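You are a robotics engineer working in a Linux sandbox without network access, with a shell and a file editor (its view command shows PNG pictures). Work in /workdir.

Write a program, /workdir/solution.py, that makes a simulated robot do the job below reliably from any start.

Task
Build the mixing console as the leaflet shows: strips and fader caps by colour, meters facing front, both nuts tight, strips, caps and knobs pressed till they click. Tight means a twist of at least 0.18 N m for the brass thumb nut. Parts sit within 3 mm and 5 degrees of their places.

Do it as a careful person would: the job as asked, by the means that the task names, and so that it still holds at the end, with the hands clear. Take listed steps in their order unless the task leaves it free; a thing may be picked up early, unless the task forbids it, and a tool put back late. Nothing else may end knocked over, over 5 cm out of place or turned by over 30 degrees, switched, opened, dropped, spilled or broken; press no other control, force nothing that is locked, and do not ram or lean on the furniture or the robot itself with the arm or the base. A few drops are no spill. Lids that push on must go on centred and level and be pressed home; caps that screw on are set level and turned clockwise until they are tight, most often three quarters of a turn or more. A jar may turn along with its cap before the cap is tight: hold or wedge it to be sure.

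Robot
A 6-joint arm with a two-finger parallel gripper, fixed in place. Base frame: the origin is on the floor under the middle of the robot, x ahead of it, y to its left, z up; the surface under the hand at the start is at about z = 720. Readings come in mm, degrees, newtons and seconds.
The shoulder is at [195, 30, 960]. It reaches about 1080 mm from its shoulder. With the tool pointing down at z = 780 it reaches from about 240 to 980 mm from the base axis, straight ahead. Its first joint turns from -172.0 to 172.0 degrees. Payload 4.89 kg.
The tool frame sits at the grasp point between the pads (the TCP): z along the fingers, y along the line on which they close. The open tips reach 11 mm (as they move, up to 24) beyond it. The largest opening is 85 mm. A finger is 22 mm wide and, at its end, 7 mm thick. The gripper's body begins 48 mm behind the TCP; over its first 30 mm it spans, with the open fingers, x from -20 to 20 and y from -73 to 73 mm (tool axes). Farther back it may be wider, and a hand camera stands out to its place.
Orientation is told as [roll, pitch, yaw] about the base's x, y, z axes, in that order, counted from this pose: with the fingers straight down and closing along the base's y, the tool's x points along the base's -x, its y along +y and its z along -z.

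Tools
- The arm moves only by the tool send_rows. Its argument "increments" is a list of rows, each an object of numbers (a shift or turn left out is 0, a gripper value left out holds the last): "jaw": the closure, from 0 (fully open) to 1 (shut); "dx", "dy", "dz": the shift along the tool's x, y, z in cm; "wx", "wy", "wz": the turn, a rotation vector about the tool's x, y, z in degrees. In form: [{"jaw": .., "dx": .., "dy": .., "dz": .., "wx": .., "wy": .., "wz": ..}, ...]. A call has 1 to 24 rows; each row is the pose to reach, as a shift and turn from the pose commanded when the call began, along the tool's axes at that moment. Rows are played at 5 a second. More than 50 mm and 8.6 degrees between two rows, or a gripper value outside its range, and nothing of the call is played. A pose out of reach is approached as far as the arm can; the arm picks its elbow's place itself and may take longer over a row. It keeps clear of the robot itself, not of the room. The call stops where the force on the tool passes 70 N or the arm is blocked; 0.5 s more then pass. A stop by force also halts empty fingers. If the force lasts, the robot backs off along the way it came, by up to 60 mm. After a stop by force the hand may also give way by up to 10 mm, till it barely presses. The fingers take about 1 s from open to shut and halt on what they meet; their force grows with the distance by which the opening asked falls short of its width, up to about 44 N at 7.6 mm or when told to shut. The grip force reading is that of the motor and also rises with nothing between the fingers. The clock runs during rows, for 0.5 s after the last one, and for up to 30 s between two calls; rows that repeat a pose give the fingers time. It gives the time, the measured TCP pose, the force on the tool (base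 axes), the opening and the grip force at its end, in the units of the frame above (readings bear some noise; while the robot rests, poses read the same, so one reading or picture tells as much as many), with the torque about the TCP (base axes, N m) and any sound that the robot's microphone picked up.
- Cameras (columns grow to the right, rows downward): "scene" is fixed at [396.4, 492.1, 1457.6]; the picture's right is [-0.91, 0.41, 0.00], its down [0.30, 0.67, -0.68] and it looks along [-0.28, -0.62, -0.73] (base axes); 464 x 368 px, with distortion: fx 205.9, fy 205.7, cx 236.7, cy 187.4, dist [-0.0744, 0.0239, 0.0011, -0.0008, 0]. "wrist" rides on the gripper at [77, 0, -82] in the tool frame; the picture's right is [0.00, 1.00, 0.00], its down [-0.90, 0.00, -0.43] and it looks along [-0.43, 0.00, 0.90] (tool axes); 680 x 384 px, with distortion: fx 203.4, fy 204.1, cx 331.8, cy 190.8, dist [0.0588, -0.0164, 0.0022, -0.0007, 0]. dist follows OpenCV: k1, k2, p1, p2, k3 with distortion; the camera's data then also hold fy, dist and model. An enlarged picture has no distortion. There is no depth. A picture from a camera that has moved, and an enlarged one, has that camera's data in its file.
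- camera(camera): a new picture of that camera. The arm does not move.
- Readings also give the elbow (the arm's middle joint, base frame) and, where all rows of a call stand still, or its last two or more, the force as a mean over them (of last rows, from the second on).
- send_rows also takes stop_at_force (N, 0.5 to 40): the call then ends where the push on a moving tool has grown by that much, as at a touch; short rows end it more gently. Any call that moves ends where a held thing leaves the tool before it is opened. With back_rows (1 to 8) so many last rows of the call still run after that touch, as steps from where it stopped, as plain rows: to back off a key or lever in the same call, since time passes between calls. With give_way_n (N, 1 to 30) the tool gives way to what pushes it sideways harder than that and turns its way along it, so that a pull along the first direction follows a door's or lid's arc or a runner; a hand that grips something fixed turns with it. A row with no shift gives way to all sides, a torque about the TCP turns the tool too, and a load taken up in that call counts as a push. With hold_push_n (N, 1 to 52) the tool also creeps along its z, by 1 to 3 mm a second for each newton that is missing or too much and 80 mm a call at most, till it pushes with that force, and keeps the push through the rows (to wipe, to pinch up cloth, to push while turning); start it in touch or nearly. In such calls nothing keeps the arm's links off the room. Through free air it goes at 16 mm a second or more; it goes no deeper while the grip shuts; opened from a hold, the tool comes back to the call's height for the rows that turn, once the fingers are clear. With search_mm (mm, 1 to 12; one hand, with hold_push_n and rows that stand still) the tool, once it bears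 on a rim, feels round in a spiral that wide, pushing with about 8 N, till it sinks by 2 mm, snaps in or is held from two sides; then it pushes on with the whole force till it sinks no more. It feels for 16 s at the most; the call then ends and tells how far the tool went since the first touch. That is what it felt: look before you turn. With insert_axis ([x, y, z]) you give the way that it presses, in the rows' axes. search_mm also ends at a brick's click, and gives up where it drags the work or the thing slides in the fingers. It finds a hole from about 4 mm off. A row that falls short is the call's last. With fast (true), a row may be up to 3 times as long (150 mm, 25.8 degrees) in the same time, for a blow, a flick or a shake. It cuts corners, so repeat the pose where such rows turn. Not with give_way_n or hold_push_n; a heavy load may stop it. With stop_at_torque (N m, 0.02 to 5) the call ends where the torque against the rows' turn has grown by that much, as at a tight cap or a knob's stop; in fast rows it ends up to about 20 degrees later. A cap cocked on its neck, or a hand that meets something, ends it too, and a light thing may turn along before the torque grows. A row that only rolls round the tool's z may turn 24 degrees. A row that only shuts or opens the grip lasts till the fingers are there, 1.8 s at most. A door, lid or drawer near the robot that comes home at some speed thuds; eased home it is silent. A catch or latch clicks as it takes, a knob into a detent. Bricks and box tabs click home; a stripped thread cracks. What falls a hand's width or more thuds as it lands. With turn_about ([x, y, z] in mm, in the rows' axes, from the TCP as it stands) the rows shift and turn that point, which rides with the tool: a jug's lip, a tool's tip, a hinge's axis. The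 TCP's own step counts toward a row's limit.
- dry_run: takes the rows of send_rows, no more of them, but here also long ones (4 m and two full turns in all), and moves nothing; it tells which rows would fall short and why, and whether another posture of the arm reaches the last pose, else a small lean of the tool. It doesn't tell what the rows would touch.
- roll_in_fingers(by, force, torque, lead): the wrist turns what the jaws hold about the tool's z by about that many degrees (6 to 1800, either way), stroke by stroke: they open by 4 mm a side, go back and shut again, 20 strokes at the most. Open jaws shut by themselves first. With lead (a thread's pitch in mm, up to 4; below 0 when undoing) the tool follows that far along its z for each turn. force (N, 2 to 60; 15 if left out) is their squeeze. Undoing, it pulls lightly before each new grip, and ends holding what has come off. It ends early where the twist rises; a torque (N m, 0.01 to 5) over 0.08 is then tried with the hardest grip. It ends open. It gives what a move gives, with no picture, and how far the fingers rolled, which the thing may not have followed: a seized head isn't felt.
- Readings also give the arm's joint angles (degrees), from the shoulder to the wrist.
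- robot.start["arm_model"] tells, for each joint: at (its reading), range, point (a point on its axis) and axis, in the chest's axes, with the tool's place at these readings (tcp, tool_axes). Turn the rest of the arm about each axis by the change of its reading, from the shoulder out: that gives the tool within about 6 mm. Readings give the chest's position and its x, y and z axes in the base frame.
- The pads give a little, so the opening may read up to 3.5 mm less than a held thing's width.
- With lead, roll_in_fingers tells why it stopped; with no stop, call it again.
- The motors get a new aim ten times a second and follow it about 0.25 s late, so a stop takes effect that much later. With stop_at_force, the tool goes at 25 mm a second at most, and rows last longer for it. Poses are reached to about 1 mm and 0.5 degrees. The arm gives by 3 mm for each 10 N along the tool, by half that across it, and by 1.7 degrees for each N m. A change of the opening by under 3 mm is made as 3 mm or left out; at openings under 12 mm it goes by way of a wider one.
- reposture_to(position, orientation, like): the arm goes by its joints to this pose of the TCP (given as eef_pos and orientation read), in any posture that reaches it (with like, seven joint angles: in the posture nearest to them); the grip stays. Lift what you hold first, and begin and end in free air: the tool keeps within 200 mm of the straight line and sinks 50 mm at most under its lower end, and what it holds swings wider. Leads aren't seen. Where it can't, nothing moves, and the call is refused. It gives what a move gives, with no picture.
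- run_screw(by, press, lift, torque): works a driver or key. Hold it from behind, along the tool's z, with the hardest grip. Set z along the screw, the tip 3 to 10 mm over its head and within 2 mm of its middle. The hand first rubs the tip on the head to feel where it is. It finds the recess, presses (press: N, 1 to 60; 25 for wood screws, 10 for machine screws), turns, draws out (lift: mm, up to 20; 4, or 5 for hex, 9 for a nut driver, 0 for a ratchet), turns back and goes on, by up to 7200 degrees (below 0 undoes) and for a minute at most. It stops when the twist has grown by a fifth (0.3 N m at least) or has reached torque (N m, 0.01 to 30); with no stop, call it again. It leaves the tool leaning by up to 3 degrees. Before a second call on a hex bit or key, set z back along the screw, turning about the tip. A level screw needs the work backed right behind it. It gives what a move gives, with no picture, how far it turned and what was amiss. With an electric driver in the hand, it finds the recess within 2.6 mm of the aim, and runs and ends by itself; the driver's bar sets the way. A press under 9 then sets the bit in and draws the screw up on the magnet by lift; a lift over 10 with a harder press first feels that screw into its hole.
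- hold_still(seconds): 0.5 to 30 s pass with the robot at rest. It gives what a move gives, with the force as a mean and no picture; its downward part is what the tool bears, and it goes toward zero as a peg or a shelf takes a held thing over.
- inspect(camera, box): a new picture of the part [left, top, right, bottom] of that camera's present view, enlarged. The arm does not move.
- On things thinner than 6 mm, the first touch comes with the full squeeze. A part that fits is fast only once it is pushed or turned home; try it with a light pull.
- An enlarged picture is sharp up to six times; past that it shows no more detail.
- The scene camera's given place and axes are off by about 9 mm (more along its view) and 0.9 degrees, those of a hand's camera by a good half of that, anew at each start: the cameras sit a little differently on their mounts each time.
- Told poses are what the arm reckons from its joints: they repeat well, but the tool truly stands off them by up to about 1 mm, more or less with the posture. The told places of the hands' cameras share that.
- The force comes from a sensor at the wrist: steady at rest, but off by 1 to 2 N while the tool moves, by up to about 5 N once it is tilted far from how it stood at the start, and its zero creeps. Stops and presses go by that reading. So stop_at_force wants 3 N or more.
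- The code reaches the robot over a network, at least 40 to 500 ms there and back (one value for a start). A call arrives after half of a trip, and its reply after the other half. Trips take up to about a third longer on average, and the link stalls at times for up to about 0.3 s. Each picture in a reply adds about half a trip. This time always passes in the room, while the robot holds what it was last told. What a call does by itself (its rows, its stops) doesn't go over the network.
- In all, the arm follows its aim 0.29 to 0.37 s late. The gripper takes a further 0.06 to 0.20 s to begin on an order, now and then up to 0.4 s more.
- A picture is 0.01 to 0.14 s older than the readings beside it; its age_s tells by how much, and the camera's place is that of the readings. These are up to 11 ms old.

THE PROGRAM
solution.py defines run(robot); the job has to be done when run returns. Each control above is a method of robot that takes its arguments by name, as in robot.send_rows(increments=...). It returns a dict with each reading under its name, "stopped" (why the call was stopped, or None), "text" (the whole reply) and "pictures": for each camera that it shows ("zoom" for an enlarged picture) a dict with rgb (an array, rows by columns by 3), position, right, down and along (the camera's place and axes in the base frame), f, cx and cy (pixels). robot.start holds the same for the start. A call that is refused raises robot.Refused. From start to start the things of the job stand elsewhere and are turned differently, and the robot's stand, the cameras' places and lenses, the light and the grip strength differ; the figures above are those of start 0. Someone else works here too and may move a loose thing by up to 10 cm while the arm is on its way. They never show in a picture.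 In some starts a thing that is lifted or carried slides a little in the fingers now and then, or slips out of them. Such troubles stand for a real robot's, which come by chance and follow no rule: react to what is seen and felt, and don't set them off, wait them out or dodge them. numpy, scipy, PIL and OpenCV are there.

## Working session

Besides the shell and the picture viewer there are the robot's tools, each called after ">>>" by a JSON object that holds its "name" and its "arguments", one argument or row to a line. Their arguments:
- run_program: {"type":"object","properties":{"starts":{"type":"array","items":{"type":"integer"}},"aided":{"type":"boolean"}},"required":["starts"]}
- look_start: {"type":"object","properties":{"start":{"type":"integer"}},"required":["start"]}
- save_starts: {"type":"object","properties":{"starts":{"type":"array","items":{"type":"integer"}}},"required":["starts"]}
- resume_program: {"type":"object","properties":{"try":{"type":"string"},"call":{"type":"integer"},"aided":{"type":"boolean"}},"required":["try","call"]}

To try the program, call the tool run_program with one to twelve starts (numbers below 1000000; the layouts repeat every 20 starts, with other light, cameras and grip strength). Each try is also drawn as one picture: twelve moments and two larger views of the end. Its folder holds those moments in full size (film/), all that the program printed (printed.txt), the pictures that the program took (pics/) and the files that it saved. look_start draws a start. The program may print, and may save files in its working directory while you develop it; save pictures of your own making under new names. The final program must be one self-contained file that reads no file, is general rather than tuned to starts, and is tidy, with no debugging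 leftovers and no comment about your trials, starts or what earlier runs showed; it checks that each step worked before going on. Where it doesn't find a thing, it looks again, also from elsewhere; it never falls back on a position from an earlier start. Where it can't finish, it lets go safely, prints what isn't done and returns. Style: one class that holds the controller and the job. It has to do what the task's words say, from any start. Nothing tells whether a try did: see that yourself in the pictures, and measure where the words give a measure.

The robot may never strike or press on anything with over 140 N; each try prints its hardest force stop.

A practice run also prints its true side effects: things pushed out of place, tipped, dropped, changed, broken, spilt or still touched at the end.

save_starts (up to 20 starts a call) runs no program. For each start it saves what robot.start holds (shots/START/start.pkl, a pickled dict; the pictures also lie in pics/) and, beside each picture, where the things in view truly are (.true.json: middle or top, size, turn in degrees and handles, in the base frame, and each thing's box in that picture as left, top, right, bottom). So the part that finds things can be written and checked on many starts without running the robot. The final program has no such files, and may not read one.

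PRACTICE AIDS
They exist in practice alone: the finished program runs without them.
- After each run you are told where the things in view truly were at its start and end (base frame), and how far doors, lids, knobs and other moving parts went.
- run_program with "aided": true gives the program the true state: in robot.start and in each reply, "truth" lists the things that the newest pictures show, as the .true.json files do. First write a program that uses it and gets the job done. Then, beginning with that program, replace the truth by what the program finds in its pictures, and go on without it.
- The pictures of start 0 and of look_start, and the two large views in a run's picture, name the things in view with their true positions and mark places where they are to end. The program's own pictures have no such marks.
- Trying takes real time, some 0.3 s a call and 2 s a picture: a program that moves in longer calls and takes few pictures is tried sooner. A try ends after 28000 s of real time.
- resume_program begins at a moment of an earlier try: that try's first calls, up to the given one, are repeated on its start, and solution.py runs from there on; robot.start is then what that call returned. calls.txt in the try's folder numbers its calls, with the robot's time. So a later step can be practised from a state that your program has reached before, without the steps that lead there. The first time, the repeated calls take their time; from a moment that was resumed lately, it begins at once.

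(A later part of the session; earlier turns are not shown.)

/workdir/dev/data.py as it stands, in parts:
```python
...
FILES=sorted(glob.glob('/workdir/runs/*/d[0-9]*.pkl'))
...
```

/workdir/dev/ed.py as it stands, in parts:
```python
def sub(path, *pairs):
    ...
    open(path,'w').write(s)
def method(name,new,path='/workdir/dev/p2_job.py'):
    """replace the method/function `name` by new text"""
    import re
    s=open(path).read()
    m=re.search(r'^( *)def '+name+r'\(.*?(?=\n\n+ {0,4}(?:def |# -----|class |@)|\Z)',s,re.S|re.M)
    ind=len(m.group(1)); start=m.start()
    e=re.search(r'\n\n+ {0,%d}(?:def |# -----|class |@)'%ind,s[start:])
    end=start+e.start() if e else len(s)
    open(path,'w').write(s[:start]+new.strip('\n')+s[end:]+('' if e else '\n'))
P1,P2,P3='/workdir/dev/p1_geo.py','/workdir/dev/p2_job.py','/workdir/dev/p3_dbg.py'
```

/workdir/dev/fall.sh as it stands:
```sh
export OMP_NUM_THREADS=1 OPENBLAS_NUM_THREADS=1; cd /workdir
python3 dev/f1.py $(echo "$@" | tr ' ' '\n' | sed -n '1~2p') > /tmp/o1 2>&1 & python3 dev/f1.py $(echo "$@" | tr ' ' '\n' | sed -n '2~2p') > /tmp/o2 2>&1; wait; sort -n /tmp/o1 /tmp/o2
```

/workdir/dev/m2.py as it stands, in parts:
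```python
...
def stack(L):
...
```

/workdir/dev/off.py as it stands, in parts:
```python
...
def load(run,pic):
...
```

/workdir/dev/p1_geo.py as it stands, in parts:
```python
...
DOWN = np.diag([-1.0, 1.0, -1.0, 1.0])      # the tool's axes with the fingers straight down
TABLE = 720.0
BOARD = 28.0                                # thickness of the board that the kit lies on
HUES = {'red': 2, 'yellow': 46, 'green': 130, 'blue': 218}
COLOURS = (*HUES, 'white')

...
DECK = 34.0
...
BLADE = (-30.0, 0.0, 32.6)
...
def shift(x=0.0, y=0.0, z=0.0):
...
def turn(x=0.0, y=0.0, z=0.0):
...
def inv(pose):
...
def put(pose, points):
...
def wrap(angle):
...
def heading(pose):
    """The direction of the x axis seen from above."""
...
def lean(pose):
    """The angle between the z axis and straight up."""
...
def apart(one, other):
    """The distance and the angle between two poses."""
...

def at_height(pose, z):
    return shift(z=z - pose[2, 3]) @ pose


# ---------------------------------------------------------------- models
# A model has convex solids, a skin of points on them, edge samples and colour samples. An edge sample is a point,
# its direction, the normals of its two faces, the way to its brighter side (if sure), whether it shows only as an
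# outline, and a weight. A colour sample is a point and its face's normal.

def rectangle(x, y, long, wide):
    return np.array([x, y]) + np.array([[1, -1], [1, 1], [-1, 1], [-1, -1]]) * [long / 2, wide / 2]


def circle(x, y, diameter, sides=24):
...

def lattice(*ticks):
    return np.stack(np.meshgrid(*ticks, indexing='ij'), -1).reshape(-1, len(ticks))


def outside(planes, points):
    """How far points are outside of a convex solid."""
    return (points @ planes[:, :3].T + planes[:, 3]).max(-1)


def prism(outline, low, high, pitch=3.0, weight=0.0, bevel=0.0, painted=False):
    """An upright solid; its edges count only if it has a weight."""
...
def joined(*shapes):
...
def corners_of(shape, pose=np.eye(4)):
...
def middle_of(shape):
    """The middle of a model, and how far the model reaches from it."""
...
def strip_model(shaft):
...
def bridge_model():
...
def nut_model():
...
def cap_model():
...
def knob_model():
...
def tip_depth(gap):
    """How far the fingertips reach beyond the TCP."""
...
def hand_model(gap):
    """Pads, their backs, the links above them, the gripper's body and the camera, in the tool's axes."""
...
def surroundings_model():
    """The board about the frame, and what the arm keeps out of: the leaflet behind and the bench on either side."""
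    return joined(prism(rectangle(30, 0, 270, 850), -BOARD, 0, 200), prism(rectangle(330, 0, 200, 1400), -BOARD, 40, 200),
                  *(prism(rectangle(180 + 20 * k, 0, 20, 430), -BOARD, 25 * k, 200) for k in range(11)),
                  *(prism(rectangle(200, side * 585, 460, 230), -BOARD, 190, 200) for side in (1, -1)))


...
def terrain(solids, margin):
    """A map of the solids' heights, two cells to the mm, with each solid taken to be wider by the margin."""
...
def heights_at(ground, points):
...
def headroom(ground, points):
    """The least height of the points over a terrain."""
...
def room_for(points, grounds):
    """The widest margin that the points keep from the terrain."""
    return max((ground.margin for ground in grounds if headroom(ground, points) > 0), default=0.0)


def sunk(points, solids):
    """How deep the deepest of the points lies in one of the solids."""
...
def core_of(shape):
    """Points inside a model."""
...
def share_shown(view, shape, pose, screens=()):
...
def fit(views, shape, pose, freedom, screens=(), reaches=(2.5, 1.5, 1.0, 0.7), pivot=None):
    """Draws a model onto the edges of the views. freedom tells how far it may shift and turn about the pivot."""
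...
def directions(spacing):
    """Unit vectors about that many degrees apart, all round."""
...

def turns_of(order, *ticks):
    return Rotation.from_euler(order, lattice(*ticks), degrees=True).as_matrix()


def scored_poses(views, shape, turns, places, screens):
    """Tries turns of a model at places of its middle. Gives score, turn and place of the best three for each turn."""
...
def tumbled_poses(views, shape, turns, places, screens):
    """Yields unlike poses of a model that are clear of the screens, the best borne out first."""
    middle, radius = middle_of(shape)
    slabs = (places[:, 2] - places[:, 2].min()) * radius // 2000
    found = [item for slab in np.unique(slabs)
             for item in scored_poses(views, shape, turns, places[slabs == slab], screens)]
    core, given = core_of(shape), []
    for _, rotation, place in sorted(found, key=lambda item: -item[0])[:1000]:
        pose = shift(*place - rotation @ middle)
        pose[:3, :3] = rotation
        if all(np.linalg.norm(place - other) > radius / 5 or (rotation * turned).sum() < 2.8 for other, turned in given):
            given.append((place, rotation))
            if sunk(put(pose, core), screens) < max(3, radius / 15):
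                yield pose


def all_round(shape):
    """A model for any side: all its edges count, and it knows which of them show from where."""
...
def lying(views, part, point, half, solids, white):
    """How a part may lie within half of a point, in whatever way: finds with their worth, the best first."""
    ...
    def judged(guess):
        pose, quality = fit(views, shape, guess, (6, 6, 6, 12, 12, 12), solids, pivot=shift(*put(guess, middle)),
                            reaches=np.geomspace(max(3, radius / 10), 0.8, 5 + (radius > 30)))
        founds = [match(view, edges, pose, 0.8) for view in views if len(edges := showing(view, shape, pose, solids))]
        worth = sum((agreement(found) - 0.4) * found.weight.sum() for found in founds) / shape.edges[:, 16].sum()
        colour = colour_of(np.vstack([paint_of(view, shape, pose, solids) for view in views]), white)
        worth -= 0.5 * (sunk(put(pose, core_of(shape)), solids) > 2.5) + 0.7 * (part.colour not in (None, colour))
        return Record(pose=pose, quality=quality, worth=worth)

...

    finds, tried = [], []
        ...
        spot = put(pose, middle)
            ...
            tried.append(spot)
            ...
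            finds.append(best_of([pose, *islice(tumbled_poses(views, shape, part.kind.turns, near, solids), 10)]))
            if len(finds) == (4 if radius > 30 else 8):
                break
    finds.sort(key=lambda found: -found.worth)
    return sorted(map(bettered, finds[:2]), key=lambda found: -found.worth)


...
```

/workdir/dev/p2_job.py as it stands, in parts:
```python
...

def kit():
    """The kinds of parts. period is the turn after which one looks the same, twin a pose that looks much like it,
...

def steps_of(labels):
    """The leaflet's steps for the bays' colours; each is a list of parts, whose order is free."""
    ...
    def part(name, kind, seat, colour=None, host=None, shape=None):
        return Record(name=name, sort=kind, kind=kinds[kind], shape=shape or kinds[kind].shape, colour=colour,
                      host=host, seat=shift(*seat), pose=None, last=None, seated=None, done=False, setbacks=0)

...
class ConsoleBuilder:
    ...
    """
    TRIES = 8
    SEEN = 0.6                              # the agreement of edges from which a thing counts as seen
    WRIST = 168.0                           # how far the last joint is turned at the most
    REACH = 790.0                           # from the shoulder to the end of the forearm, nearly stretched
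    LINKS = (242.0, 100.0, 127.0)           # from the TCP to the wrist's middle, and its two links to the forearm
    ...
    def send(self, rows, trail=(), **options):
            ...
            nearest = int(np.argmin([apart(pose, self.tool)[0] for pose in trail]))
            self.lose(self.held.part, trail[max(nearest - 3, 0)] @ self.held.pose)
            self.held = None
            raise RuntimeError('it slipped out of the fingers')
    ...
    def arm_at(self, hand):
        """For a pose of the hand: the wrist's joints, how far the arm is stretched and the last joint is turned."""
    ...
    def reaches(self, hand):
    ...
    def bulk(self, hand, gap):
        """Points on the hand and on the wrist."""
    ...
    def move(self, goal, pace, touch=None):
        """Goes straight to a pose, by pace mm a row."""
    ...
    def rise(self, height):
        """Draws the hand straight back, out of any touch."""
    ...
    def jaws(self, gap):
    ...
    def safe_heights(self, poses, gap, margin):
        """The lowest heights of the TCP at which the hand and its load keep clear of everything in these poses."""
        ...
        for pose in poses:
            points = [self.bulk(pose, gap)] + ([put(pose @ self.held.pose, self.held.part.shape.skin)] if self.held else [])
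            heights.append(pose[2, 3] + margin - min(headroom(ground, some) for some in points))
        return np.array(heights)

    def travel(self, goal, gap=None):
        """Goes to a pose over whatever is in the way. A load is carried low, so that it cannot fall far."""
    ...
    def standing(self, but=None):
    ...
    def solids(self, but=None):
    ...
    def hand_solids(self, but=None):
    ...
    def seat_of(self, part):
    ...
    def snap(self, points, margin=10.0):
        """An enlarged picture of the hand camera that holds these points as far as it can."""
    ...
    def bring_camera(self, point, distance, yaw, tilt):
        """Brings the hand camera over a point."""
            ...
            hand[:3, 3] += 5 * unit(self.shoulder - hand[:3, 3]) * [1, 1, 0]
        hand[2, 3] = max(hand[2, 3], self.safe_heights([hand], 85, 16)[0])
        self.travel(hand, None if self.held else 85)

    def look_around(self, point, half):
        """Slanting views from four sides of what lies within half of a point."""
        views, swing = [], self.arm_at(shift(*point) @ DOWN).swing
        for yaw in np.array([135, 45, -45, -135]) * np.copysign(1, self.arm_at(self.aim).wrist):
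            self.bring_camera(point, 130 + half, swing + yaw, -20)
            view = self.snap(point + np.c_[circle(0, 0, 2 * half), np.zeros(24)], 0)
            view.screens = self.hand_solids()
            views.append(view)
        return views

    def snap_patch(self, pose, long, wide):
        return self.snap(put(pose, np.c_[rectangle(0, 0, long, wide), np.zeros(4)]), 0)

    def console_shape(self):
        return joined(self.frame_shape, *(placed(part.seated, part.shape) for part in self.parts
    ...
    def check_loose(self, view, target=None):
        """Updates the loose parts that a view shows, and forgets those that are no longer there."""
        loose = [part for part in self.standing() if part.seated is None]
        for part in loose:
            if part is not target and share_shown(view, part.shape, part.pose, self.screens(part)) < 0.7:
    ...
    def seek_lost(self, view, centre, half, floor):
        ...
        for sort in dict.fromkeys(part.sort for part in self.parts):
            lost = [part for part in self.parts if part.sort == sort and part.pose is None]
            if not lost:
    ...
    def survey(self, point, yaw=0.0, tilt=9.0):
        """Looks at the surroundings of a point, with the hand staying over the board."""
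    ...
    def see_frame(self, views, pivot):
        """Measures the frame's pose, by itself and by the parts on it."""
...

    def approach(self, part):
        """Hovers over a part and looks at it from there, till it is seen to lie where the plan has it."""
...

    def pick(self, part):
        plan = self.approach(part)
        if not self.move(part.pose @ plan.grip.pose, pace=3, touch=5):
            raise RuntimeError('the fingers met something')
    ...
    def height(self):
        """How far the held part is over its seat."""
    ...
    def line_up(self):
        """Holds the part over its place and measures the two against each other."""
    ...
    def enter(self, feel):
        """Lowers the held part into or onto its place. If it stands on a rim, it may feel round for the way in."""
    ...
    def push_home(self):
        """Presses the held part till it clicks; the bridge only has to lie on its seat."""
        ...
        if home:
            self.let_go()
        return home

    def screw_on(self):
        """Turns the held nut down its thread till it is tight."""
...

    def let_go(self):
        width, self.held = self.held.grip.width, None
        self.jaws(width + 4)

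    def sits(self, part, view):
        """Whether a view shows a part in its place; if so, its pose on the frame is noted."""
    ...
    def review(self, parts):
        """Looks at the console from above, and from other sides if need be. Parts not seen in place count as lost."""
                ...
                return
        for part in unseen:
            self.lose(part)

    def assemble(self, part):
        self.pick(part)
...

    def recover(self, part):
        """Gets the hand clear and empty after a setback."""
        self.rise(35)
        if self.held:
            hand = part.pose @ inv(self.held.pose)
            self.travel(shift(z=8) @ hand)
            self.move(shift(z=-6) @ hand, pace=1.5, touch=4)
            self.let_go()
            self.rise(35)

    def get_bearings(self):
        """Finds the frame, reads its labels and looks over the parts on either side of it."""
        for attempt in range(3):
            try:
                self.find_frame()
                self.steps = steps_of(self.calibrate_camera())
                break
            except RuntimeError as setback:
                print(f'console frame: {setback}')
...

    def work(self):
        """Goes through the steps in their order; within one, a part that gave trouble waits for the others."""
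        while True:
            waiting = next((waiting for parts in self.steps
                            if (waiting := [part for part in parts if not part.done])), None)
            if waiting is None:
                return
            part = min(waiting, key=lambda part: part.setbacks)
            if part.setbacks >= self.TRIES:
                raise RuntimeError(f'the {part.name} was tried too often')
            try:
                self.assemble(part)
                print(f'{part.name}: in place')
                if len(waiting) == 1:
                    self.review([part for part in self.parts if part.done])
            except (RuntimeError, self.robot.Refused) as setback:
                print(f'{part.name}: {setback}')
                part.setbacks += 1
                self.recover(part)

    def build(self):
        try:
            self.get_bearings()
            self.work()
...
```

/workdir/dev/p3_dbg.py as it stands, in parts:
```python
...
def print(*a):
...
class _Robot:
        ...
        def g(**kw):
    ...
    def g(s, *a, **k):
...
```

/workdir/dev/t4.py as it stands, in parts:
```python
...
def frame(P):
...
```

View /tmp/a.png

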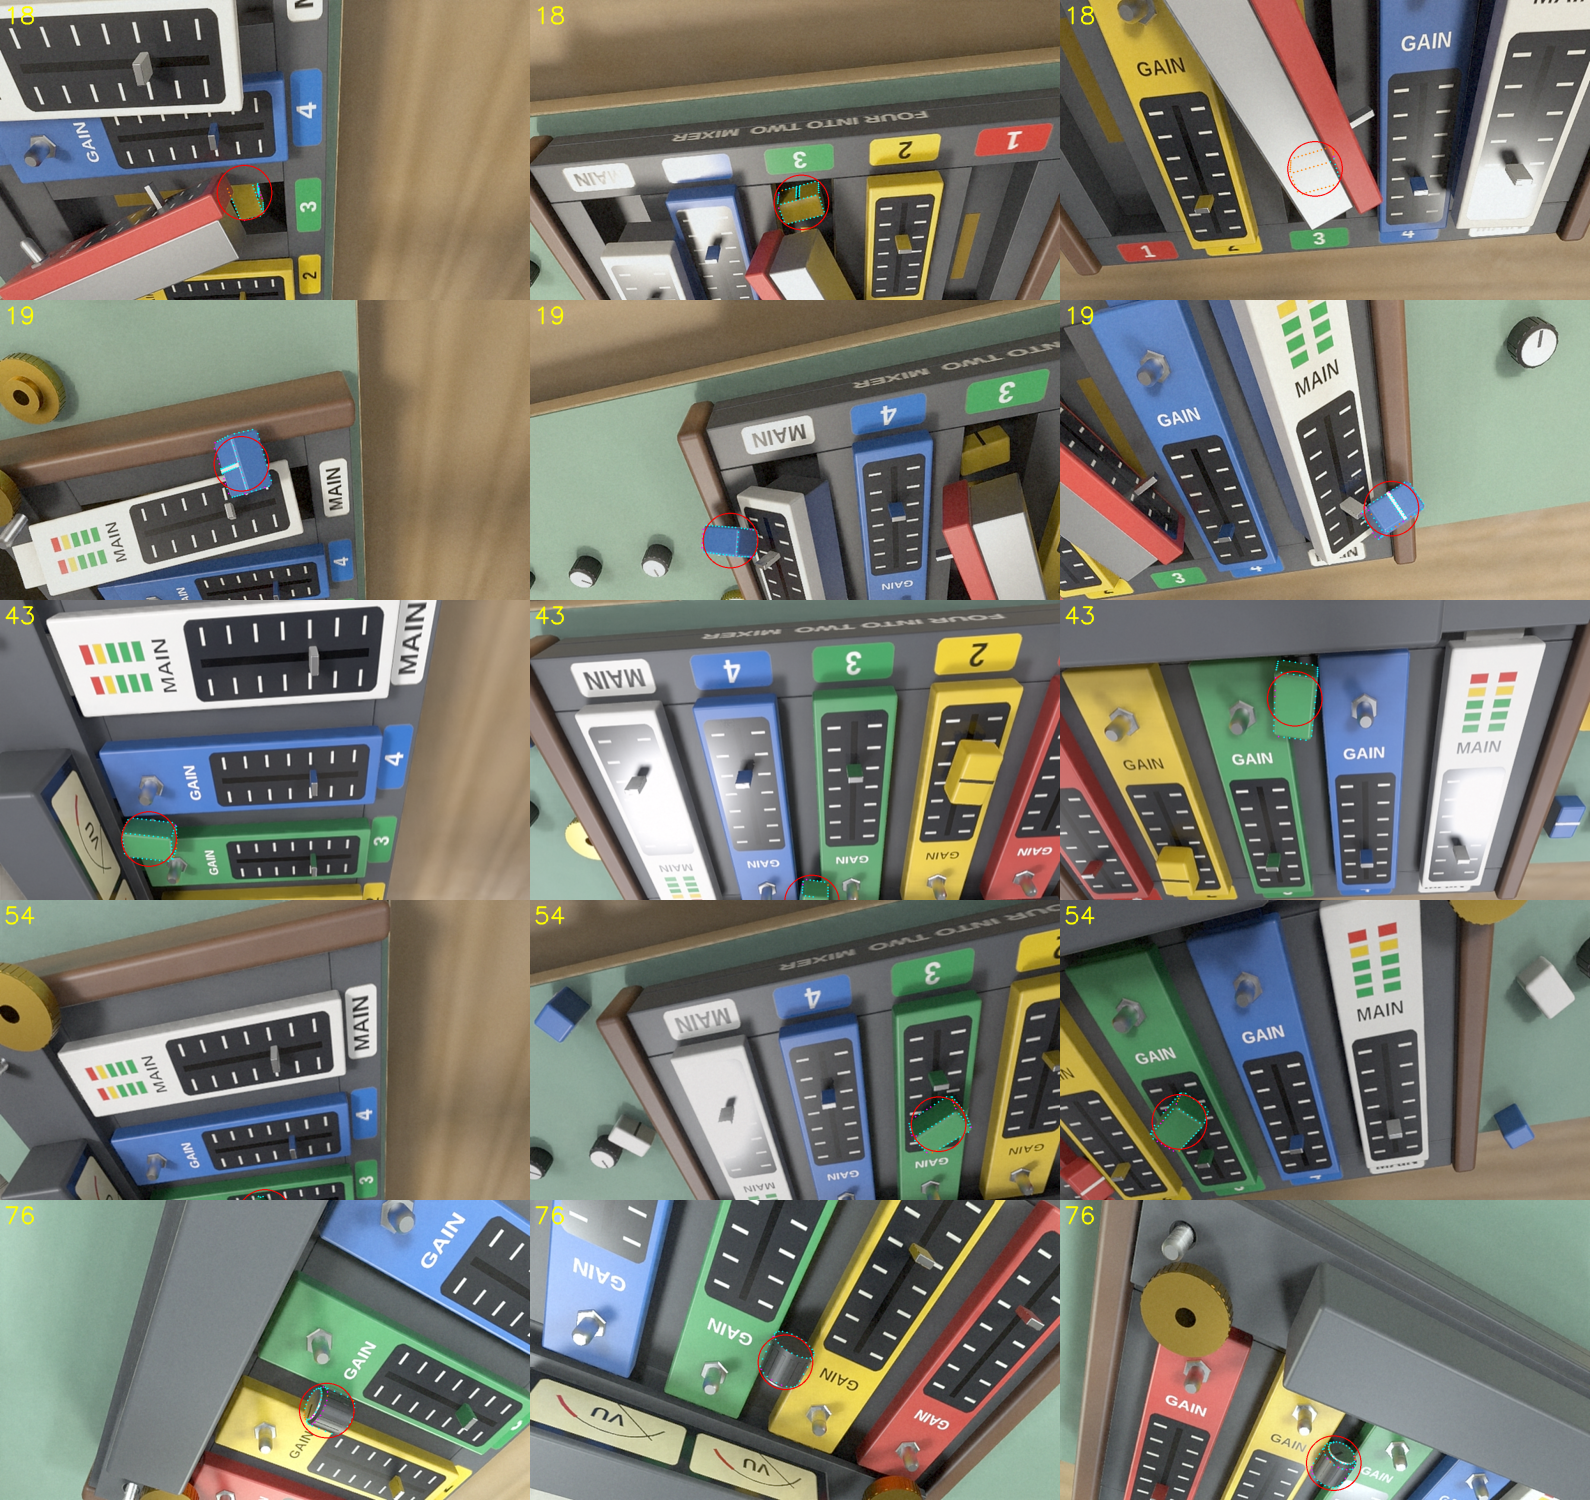

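```bash
cd /workdir; python3 - <<'E'
import sys; sys.path.insert(0,'/workdir/dev')
from ed import *
sub(P1,
"worth -= 0.5 * (sunk(put(pose, core_of(shape)), solids) > 2.5) + 0.7 * (part.colour not in (None, colour))",
"worth -= (sunk(put(pose, core_of(shape)), solids) > 2.5) + 2 * (part.colour not in (None, colour))",
"            if len(finds) == (4 if radius > 30 else 8):\n","            if finds[-1].worth > 0.5 or len(finds) == (8 if radius > 30 else 20):\n",
"    return sorted(map(bettered, finds[:2]), key=lambda found: -found.worth)",
"    return sorted(map(bettered, finds[:2]), key=lambda found: -found.worth)",
"if headroom(ground, points) > 0), default=0.0)","if headroom(ground, points) > ground.margin / 2), default=0.0)",
'''def turns_of(order, *ticks):
    return Rotation.from_euler(order, lattice(*ticks), degrees=True).as_matrix()


''','',
'''def outside(planes, points):''','''def outside(planes, points):''',
'''def at_height(pose, z):
    return shift(z=z - pose[2, 3]) @ pose
''','''def at_height(pose, z):
    return shift(z=z - pose[2, 3]) @ pose


def lattice(*ticks):
    return np.stack(np.meshgrid(*ticks, indexing='ij'), -1).reshape(-1, len(ticks))


def turns_of(order, *ticks):
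    """The rotation matrices for a lattice of Euler angles."""
    return Rotation.from_euler(order, lattice(*ticks), degrees=True).as_matrix()
''',
'''def lattice(*ticks):
    return np.stack(np.meshgrid(*ticks, indexing='ij'), -1).reshape(-1, len(ticks))


def outside''','''def outside''',
'''    return joined(prism(rectangle(30, 0, 270, 850), -BOARD, 0, 200), prism(rectangle(330, 0, 200, 1400), -BOARD, 40, 200),
''','''    return joined(prism(rectangle(30, 0, 270, 850), -BOARD, 0, 200),
                  prism(rectangle(330, 0, 200, 1400), -BOARD, 40, 200),
''',
'''        if all(np.linalg.norm(place - other) > radius / 5 or (rotation * turned).sum() < 2.8 for other, turned in given):
''','''        if all(np.linalg.norm(place - at) > radius / 5 or (rotation * turned).sum() < 2.8 for at, turned in given):
''')

s=open(P2).read()
a=s.index('def kit():'); b=s.index('def steps_of(')
s=s[:a]+'''def pinch(width, middle, rotation, long, tall, cost=0.0):
    """Two faces of a part that the pads can bear on, a width apart along the rotation's y axis."""
    contacts = lattice(np.linspace(-long, long, 1 + int(long / 1.5)), [0], np.linspace(-tall, tall, int(tall / 1.5))) / 2
    return Record(width=width, pose=shift(*middle) @ rotation, contacts=contacts, cost=cost)


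def kit():
    """The kinds of parts.

    period is the turn after which one looks the same, twin a pose that looks much like it, spins the turns in which it
    may be seated (with a cost), entry the height at which it meets its place and push the force that seats it. grips
    are for seating it. For one that has fallen, turns are the ways it may lie, pinches the places to take it by, and
    steady is the lean from which it comes down upright.
    """
    around, halfway = range(0, 360, 30), range(0, 180, 15)
    across_x, across_y, across_z = turn(z=90), turn(), turn(x=90)
    any_axis = np.array([Rotation.align_vectors([way], [Z])[0].as_matrix() for way in directions(15)])
    strip = Record(shape=strip_model(False), period=360, twin=shift(-40) @ turn(z=180), spins={0: 0}, entry=20, push=26,
                   grips=grips(32, 25.2, (0, 180), (0, 12, -12, 24, -24, 36, -36)), steady=30,
                   turns=turns_of('ZYX', np.r_[:360:7.5], np.r_[-24:25:12], np.r_[:360:22.5]),
                   pinches=[pinch(2.5, (BLADE[0], 0, 37), across_x, 5, 9, 8)]
                   + [pinch(width, (x, 0, z), rotation, 24, tall, abs(x) / 6) for x in (0, 20, -20, 40, -40)
                      for width, z, rotation, tall in ((32, 25.8, across_y, 9), (27.2, 10, across_y, 18),
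                                                       (31, 15.5, across_z, 26))])
    bridge = Record(shape=bridge_model(), period=360, twin=turn(z=180), spins={0: 0}, entry=21, push=8,
                    grips=grips(30, 24, (90, -90), (0, 10, -10, 20, -20), middle=1), steady=40,
                    turns=turns_of('ZXY', np.r_[:360:6], np.r_[-20:21:10], np.r_[:360:30]),
                    pinches=[pinch(width, (x, y, z), rotation, 24, tall, abs(y) / 4) for y in (0, 20, -20, 40, -40)
                             for width, x, z, rotation, tall in ((30, 1, 24, across_x, 32), (38, 0, 2.6, across_x, 4),
                                                                 (41.3, 1, 20.6, across_z, 24))])
    nut = Record(shape=nut_model(), period=0, twin=None, spins=dict.fromkeys(around, 0), entry=16, push=6,
                 grips=grips(28, 5.5, around), steady=25, turns=any_axis,
                 pinches=[pinch(14, (0, 0, 7), across_z, 10, 10)]
                 + [pinch(28, (0, 0, 9.5), turn(z=yaw), 0, 8) for yaw in halfway])
    cap = Record(shape=cap_model(), period=180, twin=None, spins={0: 0, 180: 0}, entry=9, push=18,
                 grips=grips(14, 3.5, (0, 180), (0, 5, -5)) + grips(22, 3.5, (90, -90), (0, 5, -5), 12), steady=32,
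                 turns=turns_of('ZYX', np.r_[:360:15], np.r_[:91:22.5], np.r_[:180:22.5]),
                 pinches=[pinch(22, (0, 0, 6.5), across_x, 12, 11), pinch(14, (0, 0, 6.5), across_y, 20, 11),
                          pinch(13, (0, 0, 6.5), across_z, 20, 12)])
    knob = Record(shape=knob_model(), period=0, twin=None, spins={a: 40 * (a > 0) for a in around}, entry=11, push=20,
                  grips=grips(16, 3.5, around), steady=30, turns=any_axis,
                  pinches=[pinch(15, (0, 0, 7.4), across_z, 10, 10)]
                  + [pinch(16, (0, 0, 6.5), turn(z=yaw), 0, 12) for yaw in halfway])
    return {'strip': strip, 'bridge': bridge, 'nut': nut, 'cap': cap, 'knob': knob}


def righting_grips(part):
    """Ways to hold a part as it lies, each with the best lie in which to let it go over a floor at the origin.

    A part that cannot be brought near enough to upright is laid on its side, to be taken again from there.
    """
    stances = turns_of('YZ', np.linspace(0, SLANT, 8), np.r_[:360:15]) @ DOWN[:3, :3]
    ups, slants = stances[:, 2].T, np.degrees(np.arccos(-stances[:, 2, 2]))
    corners, middle = corners_of(part.shape), middle_of(part.shape)[0]
    for pinched, angle, flip in product(part.kind.pinches, range(0, 360, 10), (0, 180)):
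        side = pinched.pose @ turn(y=angle) @ turn(z=flip)
        slant = lean(part.pose @ side @ DOWN)
        if slant > SLANT:
            continue
        back, opened = inv(side), hand_model(round(pinched.width + 6))
        contacts = put(back @ pinched.pose, pinched.contacts)
        leans = np.degrees(np.arccos(np.clip(back[:3, 2] @ ups, -1, 1)))
        costs = np.where(leans < part.kind.steady, 0.3 * leans, 60 + 0.3 * np.abs(leans - 85)) + 0.15 * (slant + slants)
        costs += pinched.cost + 12 * sum(np.all(np.array(apart(side, other)) < (10, 25)) for other in part.failed)
        part_low, hand_low = (put(back, corners) @ ups).min(0), (opened.skin @ ups).min(0) - 2
        for x, tip in lattice(np.r_[-12:13:2], np.r_[-4:17:1.5]):
            covered = ((np.abs(contacts[:, 0] - x) < 9.5) & (contacts[:, 2] < tip - 1.5)).sum()
            if covered < 3:
                continue
            tcp = np.array([x, 0, tip - tip_depth(pinched.width)])
            drop = put(back, middle) @ ups - np.minimum(part_low, hand_low + tcp @ ups)
            best = (costs + 1.5 * drop).argmin()
            lie = shift(z=drop[best])
            lie[:3, :3] = stances[best] @ back[:3, :3]
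            yield Record(width=pinched.width, side=side, pose=side @ shift(*tcp), lie=lie @ shift(*-middle),
                         cost=costs[best] + 1.5 * drop[best] + 30 / np.sqrt(covered))


def fits_round(shape, grip):
    """Whether the hand, shut nearly to a grip's width, is clear of the part itself."""
    hand = hand_model(round(grip.width + 3))
    return max(sunk(put(grip.pose, hand.skin), shape.solids), sunk(put(inv(grip.pose), shape.skin), hand.solids)) < -1.3


'''+s[b:]
open(P2,'w').write(s)
sub(P1,"BOARD = 28.0                                # thickness of the board that the kit lies on\n",
"BOARD = 28.0                                # thickness of the board that the kit lies on\nSLANT = 56.0                                # how far the hand may lean near the table\n")
sub(P2,"host=host, seat=shift(*seat), pose=None, last=None, seated=None, done=False, setbacks=0)",
"host=host, seat=shift(*seat), pose=None, last=None, seated=None, done=False, setbacks=0,\n                      fallen=False, failed=[])",
"    REACH = 790.0","    REACH = 790.0",
'''            self.lose(self.held.part, trail[max(nearest - 3, 0)] @ self.held.pose)
''','''            self.lose(self.held.part, trail[max(nearest - 3, 0)] @ self.held.pose, fallen=True)
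''',
'''            points = [self.bulk(pose, gap)] + ([put(pose @ self.held.pose, self.held.part.shape.skin)] if self.held else [])
            heights.append(pose[2, 3] + margin - min(headroom(ground, some) for some in points))
''','''            load = [put(pose @ self.held.pose, self.held.part.shape.skin)] if self.held else []
            heights.append(pose[2, 3] + margin - headroom(ground, np.vstack([self.bulk(pose, gap), *load])))
''',
'''if part.sort == sort and part.pose is None]''','''if part.sort == sort and part.pose is None and not part.fallen]''')
method('lose','''
    def lose(self, part, near=None, fallen=False):
        """Forgets a part's pose. One that may have fallen is not taken to stand upright when it is looked for."""
        part.last = part.pose if near is None else near
        part.pose, part.seated, part.done, part.fallen = None, None, False, fallen
        self.vacated = [point for point in self.vacated if np.linalg.norm(point - part.last[:3, 3]) > 60]
        self.vacated.append(part.last[:3, 3])
''')
method('look_around','''
    def look_around(self, point, half):
        """Views from above and from four sides of what lies within half of a point, as far as the arm gets there."""
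        views, swing = [], self.arm_at(shift(*point) @ DOWN).swing
        for yaw in np.array([135, 45, 0, -45, -135]) * np.copysign(1, self.arm_at(self.aim).wrist):
            try:
                self.bring_camera(point, 130 + half, swing + yaw, -20 if yaw else 10)
            except RuntimeError as setback:
                print(f'a view is left out: {setback}')
                continue
            views.append(self.snap(point + np.c_[circle(0, 0, 2 * half), np.zeros(24)], 0))
            views[-1].screens = self.hand_solids()
        return views
''')
sub(P2,'''        hand[2, 3] = max(hand[2, 3], self.safe_heights([hand], 85, 16)[0])
''','''        hand[2, 3] = max(hand[2, 3], self.safe_heights([hand], 85, 16)[0])
        if not self.reaches(hand):
            raise RuntimeError('the camera cannot be brought there')
''')
method('find','''
    def look_for(self, part, point, half):
        """The ways in which a part may lie within half of a point, the likeliest first."""
        views = self.look_around(point, half + middle_of(part.shape)[1])
        if len(views) < 2:
            return []
        if np.linalg.norm(point - self.frame[:3, 3]) < 170:
            self.see_frame(views, shift(*self.frame[:3, 3]))
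        return lying(views, part, point, half, self.solids(part), self.white)

    def search(self, part):
        """Looks for a part however it lies, outward from where it was last, and at each find again from near."""
        middle = middle_of(part.shape)[0]
        last = put(self.frame if part.last is None else part.last, middle)
        points = put(self.site, lattice(np.r_[-290:111:100], np.r_[-400:401:100], [0]))
        points = np.array([last, *sorted(points, key=lambda point: np.linalg.norm((point - last)[:2]))])
        points[:, 2] = np.minimum(heights_at(terrain(self.solids(), 10), points), self.floor + DECK) + 12
        for point in points:
            for guess in self.look_for(part, point, 70):
                finds = self.look_for(part, put(guess.pose, middle), 15) if guess.worth > 0.05 else []
                if finds and finds[0].worth > 0.22 and finds[0].quality > 0.5:
                    part.pose, part.fallen = self.levelled(finds[0].pose), False
                    return
        part.setbacks += self.TRIES // 2
        raise RuntimeError('it is not to be seen')

    def levelled(self, pose):
        """The pose, set exactly upright if it stands on the board or the table."""
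        floor = min((self.floor, self.floor - BOARD), key=lambda floor: abs(pose[2, 3] - floor))
        if lean(pose) < self.UPRIGHT and abs(pose[2, 3] - floor) < 1.5:
            return shift(*pose[:2, 3], floor) @ turn(z=heading(pose))
        return pose

    def find(self, part):
        """Looks where things have gone missing, then farther and from other sides till this part's place is known."""
        while self.vacated:
            self.survey(self.vacated.pop())
        places = [put(self.frame, (x, y, 0)) for x in (30, -120) for y in (290, -290, 0)]
        places.sort(key=lambda point: 0 if part.last is None else np.linalg.norm(point - part.last[:3, 3]))
        for point, (yaw, tilt) in product(places[:3], ((25, -8), (-25, 16))):
            if part.pose is None and not part.fallen:
                self.survey(point, yaw, tilt)
        if part.pose is None:
            self.search(part)
''')
sub(P2,"    WRIST = 168.0 ","    UPRIGHT = 4.0                           # the lean up to which a part counts as standing\n    WRIST = 168.0 ",
"        loose = [part for part in self.standing() if part.seated is None]\n        for part in loose:",
"        loose = [part for part in self.standing() if part.seated is None and lean(part.pose) < self.UPRIGHT]\n        for part in loose:")
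method('approach','''
    def sweep(self, hand, gap, backs):
        """Points on the hand as it is drawn back from a pose by these distances."""
        return np.vstack([self.bulk(hand @ shift(z=-back), gap) for back in backs])

    def free_place(self, part, lie, grip):
        """The pose of the hand at the nearest place on the board with room for it and for a part that lies so."""
        wide, near = (terrain(self.solids(part), margin) for margin in (18, 6))
        places = put(self.site, lattice(np.r_[-50:131:20], np.r_[-370:371:20], [0]))
        wrist = self.arm_at(part.pose @ grip).wrist
        for place in sorted(places, key=lambda place: np.linalg.norm(place - part.pose[:3, 3])):
            poses = [shift(*place) @ turn(z=yaw) @ lie for yaw in heading(self.site) + np.r_[:360:30]]
            for pose in sorted(poses, key=lambda pose: abs(self.arm_at(pose @ grip).wrist - wrist)):
                points, hand = put(pose, part.shape.skin), pose @ grip
                if (np.all(np.abs(put(inv(self.site), points)[:, :2] - (30, 0)) < (110, 395))
                        and headroom(wide, points) > -1 and self.reaches(hand)
                        and headroom(near, self.sweep(hand, 50, (0, 30, 60))) > 0):
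                    return hand
        return None
''')
E
grep -n "def free_place" dev/p2_job.py
```

```text
568:    def free_place(self, part, lie, grip):
```

```bash
cd /workdir; python3 - <<'E'
import sys; sys.path.insert(0,'/workdir/dev')
from ed import *
sub(P2,'''def righting_grips(part):
    """Ways to hold a part as it lies, each with the best lie in which to let it go over a floor at the origin.

    A part that cannot be brought near enough to upright is laid on its side, to be taken again from there.
    """''','''def righting_grips(part):
    """Ways to hold a part as it lies, each with the best lie in which to let it go over a floor at the origin.

    A part that cannot be brought near enough to upright is laid on its side, to be taken again from there. Grips like
    those that were tried before on the same spot cost more.
    """''',
'''        slant = lean(part.pose @ side @ DOWN)
''','''        hand = part.pose @ side
        slant = lean(hand @ DOWN)
''',
'''        costs = np.where(leans < part.kind.steady, 0.3 * leans, 60 + 0.3 * np.abs(leans - 85)) + 0.15 * (slant + slants)
        costs += pinched.cost + 12 * sum(np.all(np.array(apart(side, other)) < (10, 25)) for other in part.failed)
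''','''        repeats = sum(apart(hand, other)[0] < 10 and np.abs((hand * other).sum(0)[1:3]).min() > 0.94
                      for other in part.tried)
        costs = np.where(leans < part.kind.steady, 0.3 * leans, 60 + 0.3 * np.abs(leans - 85))
        costs += pinched.cost + 0.15 * (slant + slants) + 15 * repeats
''',
"fallen=False, failed=[])","fallen=False, tried=[])",
'''    contacts = lattice(np.linspace(-long, long, 1 + int(long / 1.5)), [0], np.linspace(-tall, tall, int(tall / 1.5))) / 2
''','''    contacts = lattice(*(np.linspace(-size / 2, size / 2, 1 + int(size / 1.5)) for size in (long, 0, tall)))
''')
method('free_place','''
    def free_place(self, part, grip, lie):
        """The pose of the hand at the nearest place on the board with room for it and for a part that lies so."""
        wide, near = (terrain(self.solids(part), margin) for margin in (18, 6))
        places = put(self.site, lattice(np.r_[-50:131:20], np.r_[-370:371:20], [0]))
        wrist = self.arm_at(part.pose @ grip.pose).wrist
        for place in sorted(places, key=lambda place: np.linalg.norm(place - part.pose[:3, 3])):
            poses = [shift(*place) @ turn(z=yaw) @ lie for yaw in range(0, 360, 20)]
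            for pose in sorted(poses, key=lambda pose: abs(self.arm_at(pose @ grip.pose).wrist - wrist)):
                points, hand = put(pose, part.shape.skin), pose @ grip.pose
                if (np.all(np.abs(put(inv(self.site), points)[:, :2] - (30, 0)) < (110, 395))
                        and headroom(wide, points) > -1 and self.reaches(hand)
                        and headroom(near, self.sweep(hand, grip.width + 6, (0, 30, 60))) > 0):
                    return hand
        return None

    def plan_righting(self, part):
        """The best way to take a part however it lies and to put it down elsewhere."""
        grounds = [terrain(self.solids(part), margin) for margin in (0.4, 1.2, 2.5)]
        best, refusals = Record(cost=np.inf), 0
        for grip in sorted(righting_grips(part), key=lambda grip: grip.cost):
            hand = part.pose @ grip.pose
            if grip.cost >= best.cost or refusals > 8:
                break
            if not room_for(self.bulk(hand, grip.width), grounds[:1]) or not self.reaches(hand):
                continue
            for spare, cost in ((10, 0), (6, 3), (3, 8)):
                room = room_for(np.vstack([self.bulk(hand, grip.width),
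                                           self.sweep(hand, grip.width + spare, range(0, 41, 8))]), grounds)
                cost += grip.cost + 6 * (2.5 - room)
                if room and cost < best.cost and fits_round(part.shape, grip):
                    best = Record(grip=grip, opening=grip.width + spare, spin=0, cost=cost)
        place = self.free_place(part, best.grip, best.grip.lie) if best.cost < np.inf else None
        if place is None:
            raise RuntimeError('the fingers cannot get at it')
        return best, place

    def stand_up(self, part):
        """Takes a part that lies badly or has no room round it, and puts it down in the open."""
        plan, place = self.plan_righting(part)
        hand, ground = part.pose @ plan.grip.pose, terrain(self.solids(), 3)
        part.tried.append(part.pose @ plan.grip.side)
        hovers = [hand @ shift(z=-back) for back in range(25, 81, 5)]
        self.travel(next((hover for hover in hovers if headroom(ground, self.bulk(hover, plan.opening)) > 4),
                         hovers[-1]), plan.opening)
        view, screens = self.snap(corners_of(part.shape, part.pose), 15), self.screens(part)
        pose, quality = fit([view], all_round(part.shape), part.pose, (0.7, 0.7, 0.7, 1, 1, 1), screens,
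                            pivot=part.pose @ plan.grip.side)
        if quality > 0.5:
            part.pose = pose
        elif quality < 0.25 and share_shown(view, part.shape, part.pose, screens) > 0.5:
            raise RuntimeError('it is no longer there')
        self.move(part.pose @ plan.grip.pose @ shift(z=-20), pace=6, touch=6)
        self.grasp(part, plan)
        self.set_down(place)

    def set_down(self, place):
        part = self.held.part
        self.travel(shift(z=8) @ place)
        self.move(shift(z=-1) @ place, pace=1.5, touch=4)
        last = self.tool @ self.held.pose
        self.let_go(6)
        self.lose(part, last, fallen=True)
        self.rise(60)

    def approach(self, part):
        """Hovers over a part that stands with room round it, and sees that it is where the plan has it."""
        for _ in range(8):
            self.find(part)
            plan = self.plan(part) if lean(part.pose) < self.UPRIGHT else None
            if plan is None:
                self.stand_up(part)
                continue
            expected = part.pose
            hand = expected @ plan.grip.pose
            self.travel(at_height(hand, self.safe_heights([hand], plan.opening, 9)[0]), plan.opening)
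            self.check_loose(self.snap(corners_of(part.shape, expected), 30), part)
            if part.pose is not None and np.all(np.array(apart(part.pose, expected)) < (3, 8)):
                return plan
        raise RuntimeError('it does not stay in its place')
''')
sub(P2,'''    def pick(self, part):
        plan = self.approach(part)
''','''    def grasp(self, part, plan):
''',
'''    def let_go(self):
        width, self.held = self.held.grip.width, None
        self.jaws(width + 4)
''','''    def let_go(self, spare):
        width, self.held = self.held.grip.width, None
        self.jaws(width + spare)
''',"            self.let_go()\n        return home","            self.let_go(4)\n        return home",
"        best, refusals = Record(cost=np.inf), 0\n","        best = Record(cost=np.inf)\n",
"if grip.cost >= best.cost or refusals > 8:","if grip.cost >= best.cost:")
method('assemble','''
    def on_seat(self):
        """Whether the held part is in its place already, though perhaps not home."""
        kind = self.held.part.kind
        off = inv(self.seat_of(self.held.part)) @ self.tool @ self.held.pose
        return (np.linalg.norm(off[:2, 3]) < 2.5 and off[2, 3] < 0.5 * kind.entry
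                and (self.held.part.sort == 'nut' or abs(wrap(heading(off) - self.held.spin)) < 4))

    def assemble(self, part):
        self.grasp(part, self.approach(part))
        for attempt in range(4):
            self.heard = ''
            entered = attempt == 0 and self.on_seat()
            if not entered:
                self.line_up()
                entered = self.enter(attempt > 0)
            seated = inv(self.frame) @ self.seat_of(part) @ turn(z=self.held.spin)
            if entered and (self.screw_on() if part.sort == 'nut' else self.push_home()):
                break
            self.rise(part.kind.entry + 10 - self.height())
        else:
            raise RuntimeError('it does not go into its place')
        part.seated, part.pose = seated, self.frame @ seated
        self.rise(30)
        if part.sort == 'bridge' or not self.sits(part, self.snap(corners_of(part.shape, part.pose), 25)):
            self.review([part])
        if part.seated is None:
            raise RuntimeError('it is not seen in its place')
        part.done = True
''')
method('recover','''
    def recover(self, part):
        """Gets the hand clear and empty after a setback. The part's pose is then in doubt."""
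        for _ in range(3):
            try:
                if not self.held and self.gap < 3:
                    self.jaws(part.kind.grips[0].width + 4)
                self.rise(35)
                if self.held:
                    grip = Record(pose=inv(self.held.pose), width=self.held.grip.width)
                    place = self.free_place(part, grip, getattr(self.held.grip, 'lie', turn()))
                    self.set_down(part.pose @ grip.pose if place is None else place)
                break
            except (RuntimeError, self.robot.Refused) as setback:
                print(f'{part.name}: {setback}')
        if part.pose is not None and not self.held:
            self.lose(part, fallen=True)
''')
method('work','''
    def work(self):
        """Goes through the steps in their order. Within one, a fallen part comes first, then the one nearest to the
        frame, which is carried over the fewest others; one that keeps giving trouble waits for the rest."""
        while True:
            waiting = next((waiting for parts in self.steps
                            if (waiting := [part for part in parts if not part.done])), None)
            if waiting is None:
                return
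            part = min(waiting, key=lambda part: (part.setbacks // 4, not part.fallen,
                                                  0 if part.pose is None else apart(part.pose, self.frame)[0]))
            if part.setbacks >= self.TRIES or self.held:
                raise RuntimeError(f'the {part.name} was tried too often')
            try:
                self.assemble(part)
                print(f'{part.name}: in place')
                if len(waiting) == 1:
                    self.review([part for part in self.parts if part.done])
            except (RuntimeError, self.robot.Refused) as setback:
                print(f'{part.name}: {setback}')
                part.setbacks += 1
                self.recover(part)
''')
sub(P2,"    TRIES = 8\n","    TRIES = 12\n","        for part in unseen:\n            self.lose(part)\n","        for part in unseen:\n            self.lose(part, fallen=True)\n")
E
cat > dev/r1.py <<'E'
import sys; sys.path.insert(0,'/workdir/dev')
from data import *
for i in map(int,sys.argv[1:]):
    b,part,views,point,T=drop(FILES[i])
    try: pose=pickle.load(open(f'/tmp/t{i}.pkl','rb'))
    except Exception:
        pose=lying(views,part,np.array(T[0]['centre']),12,b.solids(part),b.white)[0].pose; pickle.dump(pose,open(f'/tmp/t{i}.pkl','wb'))
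    part.pose=b.levelled(pose); t=time.time()
    msg=''
    if lean(part.pose)<4 and b.plan(part): print(i,part.name[:12],'normal pick'); continue
    try:
        plan,place=b.plan_righting(part); g=plan.grip; hand=part.pose@g.pose; end=place@inv(g.pose)
        msg='w%.1f open+%d cost %.0f/%.0f pickslant %.0f (close axis %.0f) placeslant %.0f lean-> %.0f drop %.1f at %s tcp %s'%(g.width,plan.opening-g.width,g.cost,plan.cost,lean(hand@DOWN),np.degrees(np.arcsin(abs(hand[2,1]))),lean(place@DOWN),lean(end),corners_of(part.shape,end)[:,2].min()-b.floor,put(inv(b.site),end[:3,3]).round()[:2],g.pose[:3,3].round())
    except RuntimeError as e: msg=str(e)
    print(i,part.name[:12],'lean %.0f'%lean(pose),put(inv(b.site),pose[:3,3]).round(),msg,'%.0fs'%(time.time()-t),flush=True)
E
sed 's/f1.py/r1.py/g' dev/fall.sh > dev/rall.sh; bash dev/rall.sh 0 1 2 4 6 7 8 9 10 12 13 15 16 19 22 23 25 26 29 31 32 33 34 35 39 43 44 45 47 49 51 52 53 54 55 56 60 65 66 67 68 69 70 73 76 77
```

```text
                          ~~~~^^^^^^^^^^^^^^^^^^^^^^^
                          ~~~~^^^^^^^^^^^^^^^^^^^^^^^
         ~~~~~^^^^^^^^^^^^^^^^^^^^^^^^^^^^^^^^^^^^^^^^^^^^^^^^^^^^^^^^^^^^^^^
         ~~~~~^^^^^^^^^^^^^^^^^^^^^^^^^^^^^^^^^^^^^^^^^^^^^^^^^^^^^^^^^^^^^^^
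    pose=lying(views,part,np.array(T[0]['centre']),12,b.solids(part),b.white)[0].pose; pickle.dump(pose,open(f'/tmp/t{i}.pkl','wb'))
    pose=lying(views,part,np.array(T[0]['centre']),12,b.solids(part),b.white)[0].pose; pickle.dump(pose,open(f'/tmp/t{i}.pkl','wb'))
    try: pose=pickle.load(open(f'/tmp/t{i}.pkl','rb'))
    try: pose=pickle.load(open(f'/tmp/t{i}.pkl','rb'))
  File "/workdir/dev/r1.py", line 5, in <module>
  File "/workdir/dev/r1.py", line 5, in <module>
  File "/workdir/dev/r1.py", line 7, in <module>
  File "/workdir/dev/r1.py", line 7, in <module>
  File "sol", line 591, in scores
  File "sol", line 591, in scores
  File "sol", line 598, in <genexpr>
  File "sol", line 598, in <genexpr>
  File "sol", line 598, in scored_poses
  File "sol", line 598, in scored_poses
  File "sol", line 611, in tumbled_poses
  File "sol", line 611, in tumbled_poses
  File "sol", line 672, in lying
  File "sol", line 672, in lying
0 red strip lean 40 [-11. 108.  36.] the fingers cannot get at it 37s
During handling of the above exception, another exception occurred:
During handling of the above exception, another exception occurred:
FileNotFoundError: [Errno 2] No such file or directory: '/tmp/t2.pkl'
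FileNotFoundError: [Errno 2] No such file or directory: '/tmp/t9.pkl'
IndexError: index 64 is out of bounds for axis 1 with size 64
IndexError: index 64 is out of bounds for axis 1 with size 64
Traceback (most recent call last):
Traceback (most recent call last):
Traceback (most recent call last):
Traceback (most recent call last):
sol:777: RuntimeWarning: invalid value encountered in arccos
sol:777: RuntimeWarning: invalid value encountered in arccos
1 green strip lean 82 [ 27. 157.  14.] the fingers cannot get at it 28s
4 left nut lean 5 [56. 41. 39.] the fingers cannot get at it 19s
7 yellow strip lean 40 [-9. 88. 35.] the fingers cannot get at it 32s
```

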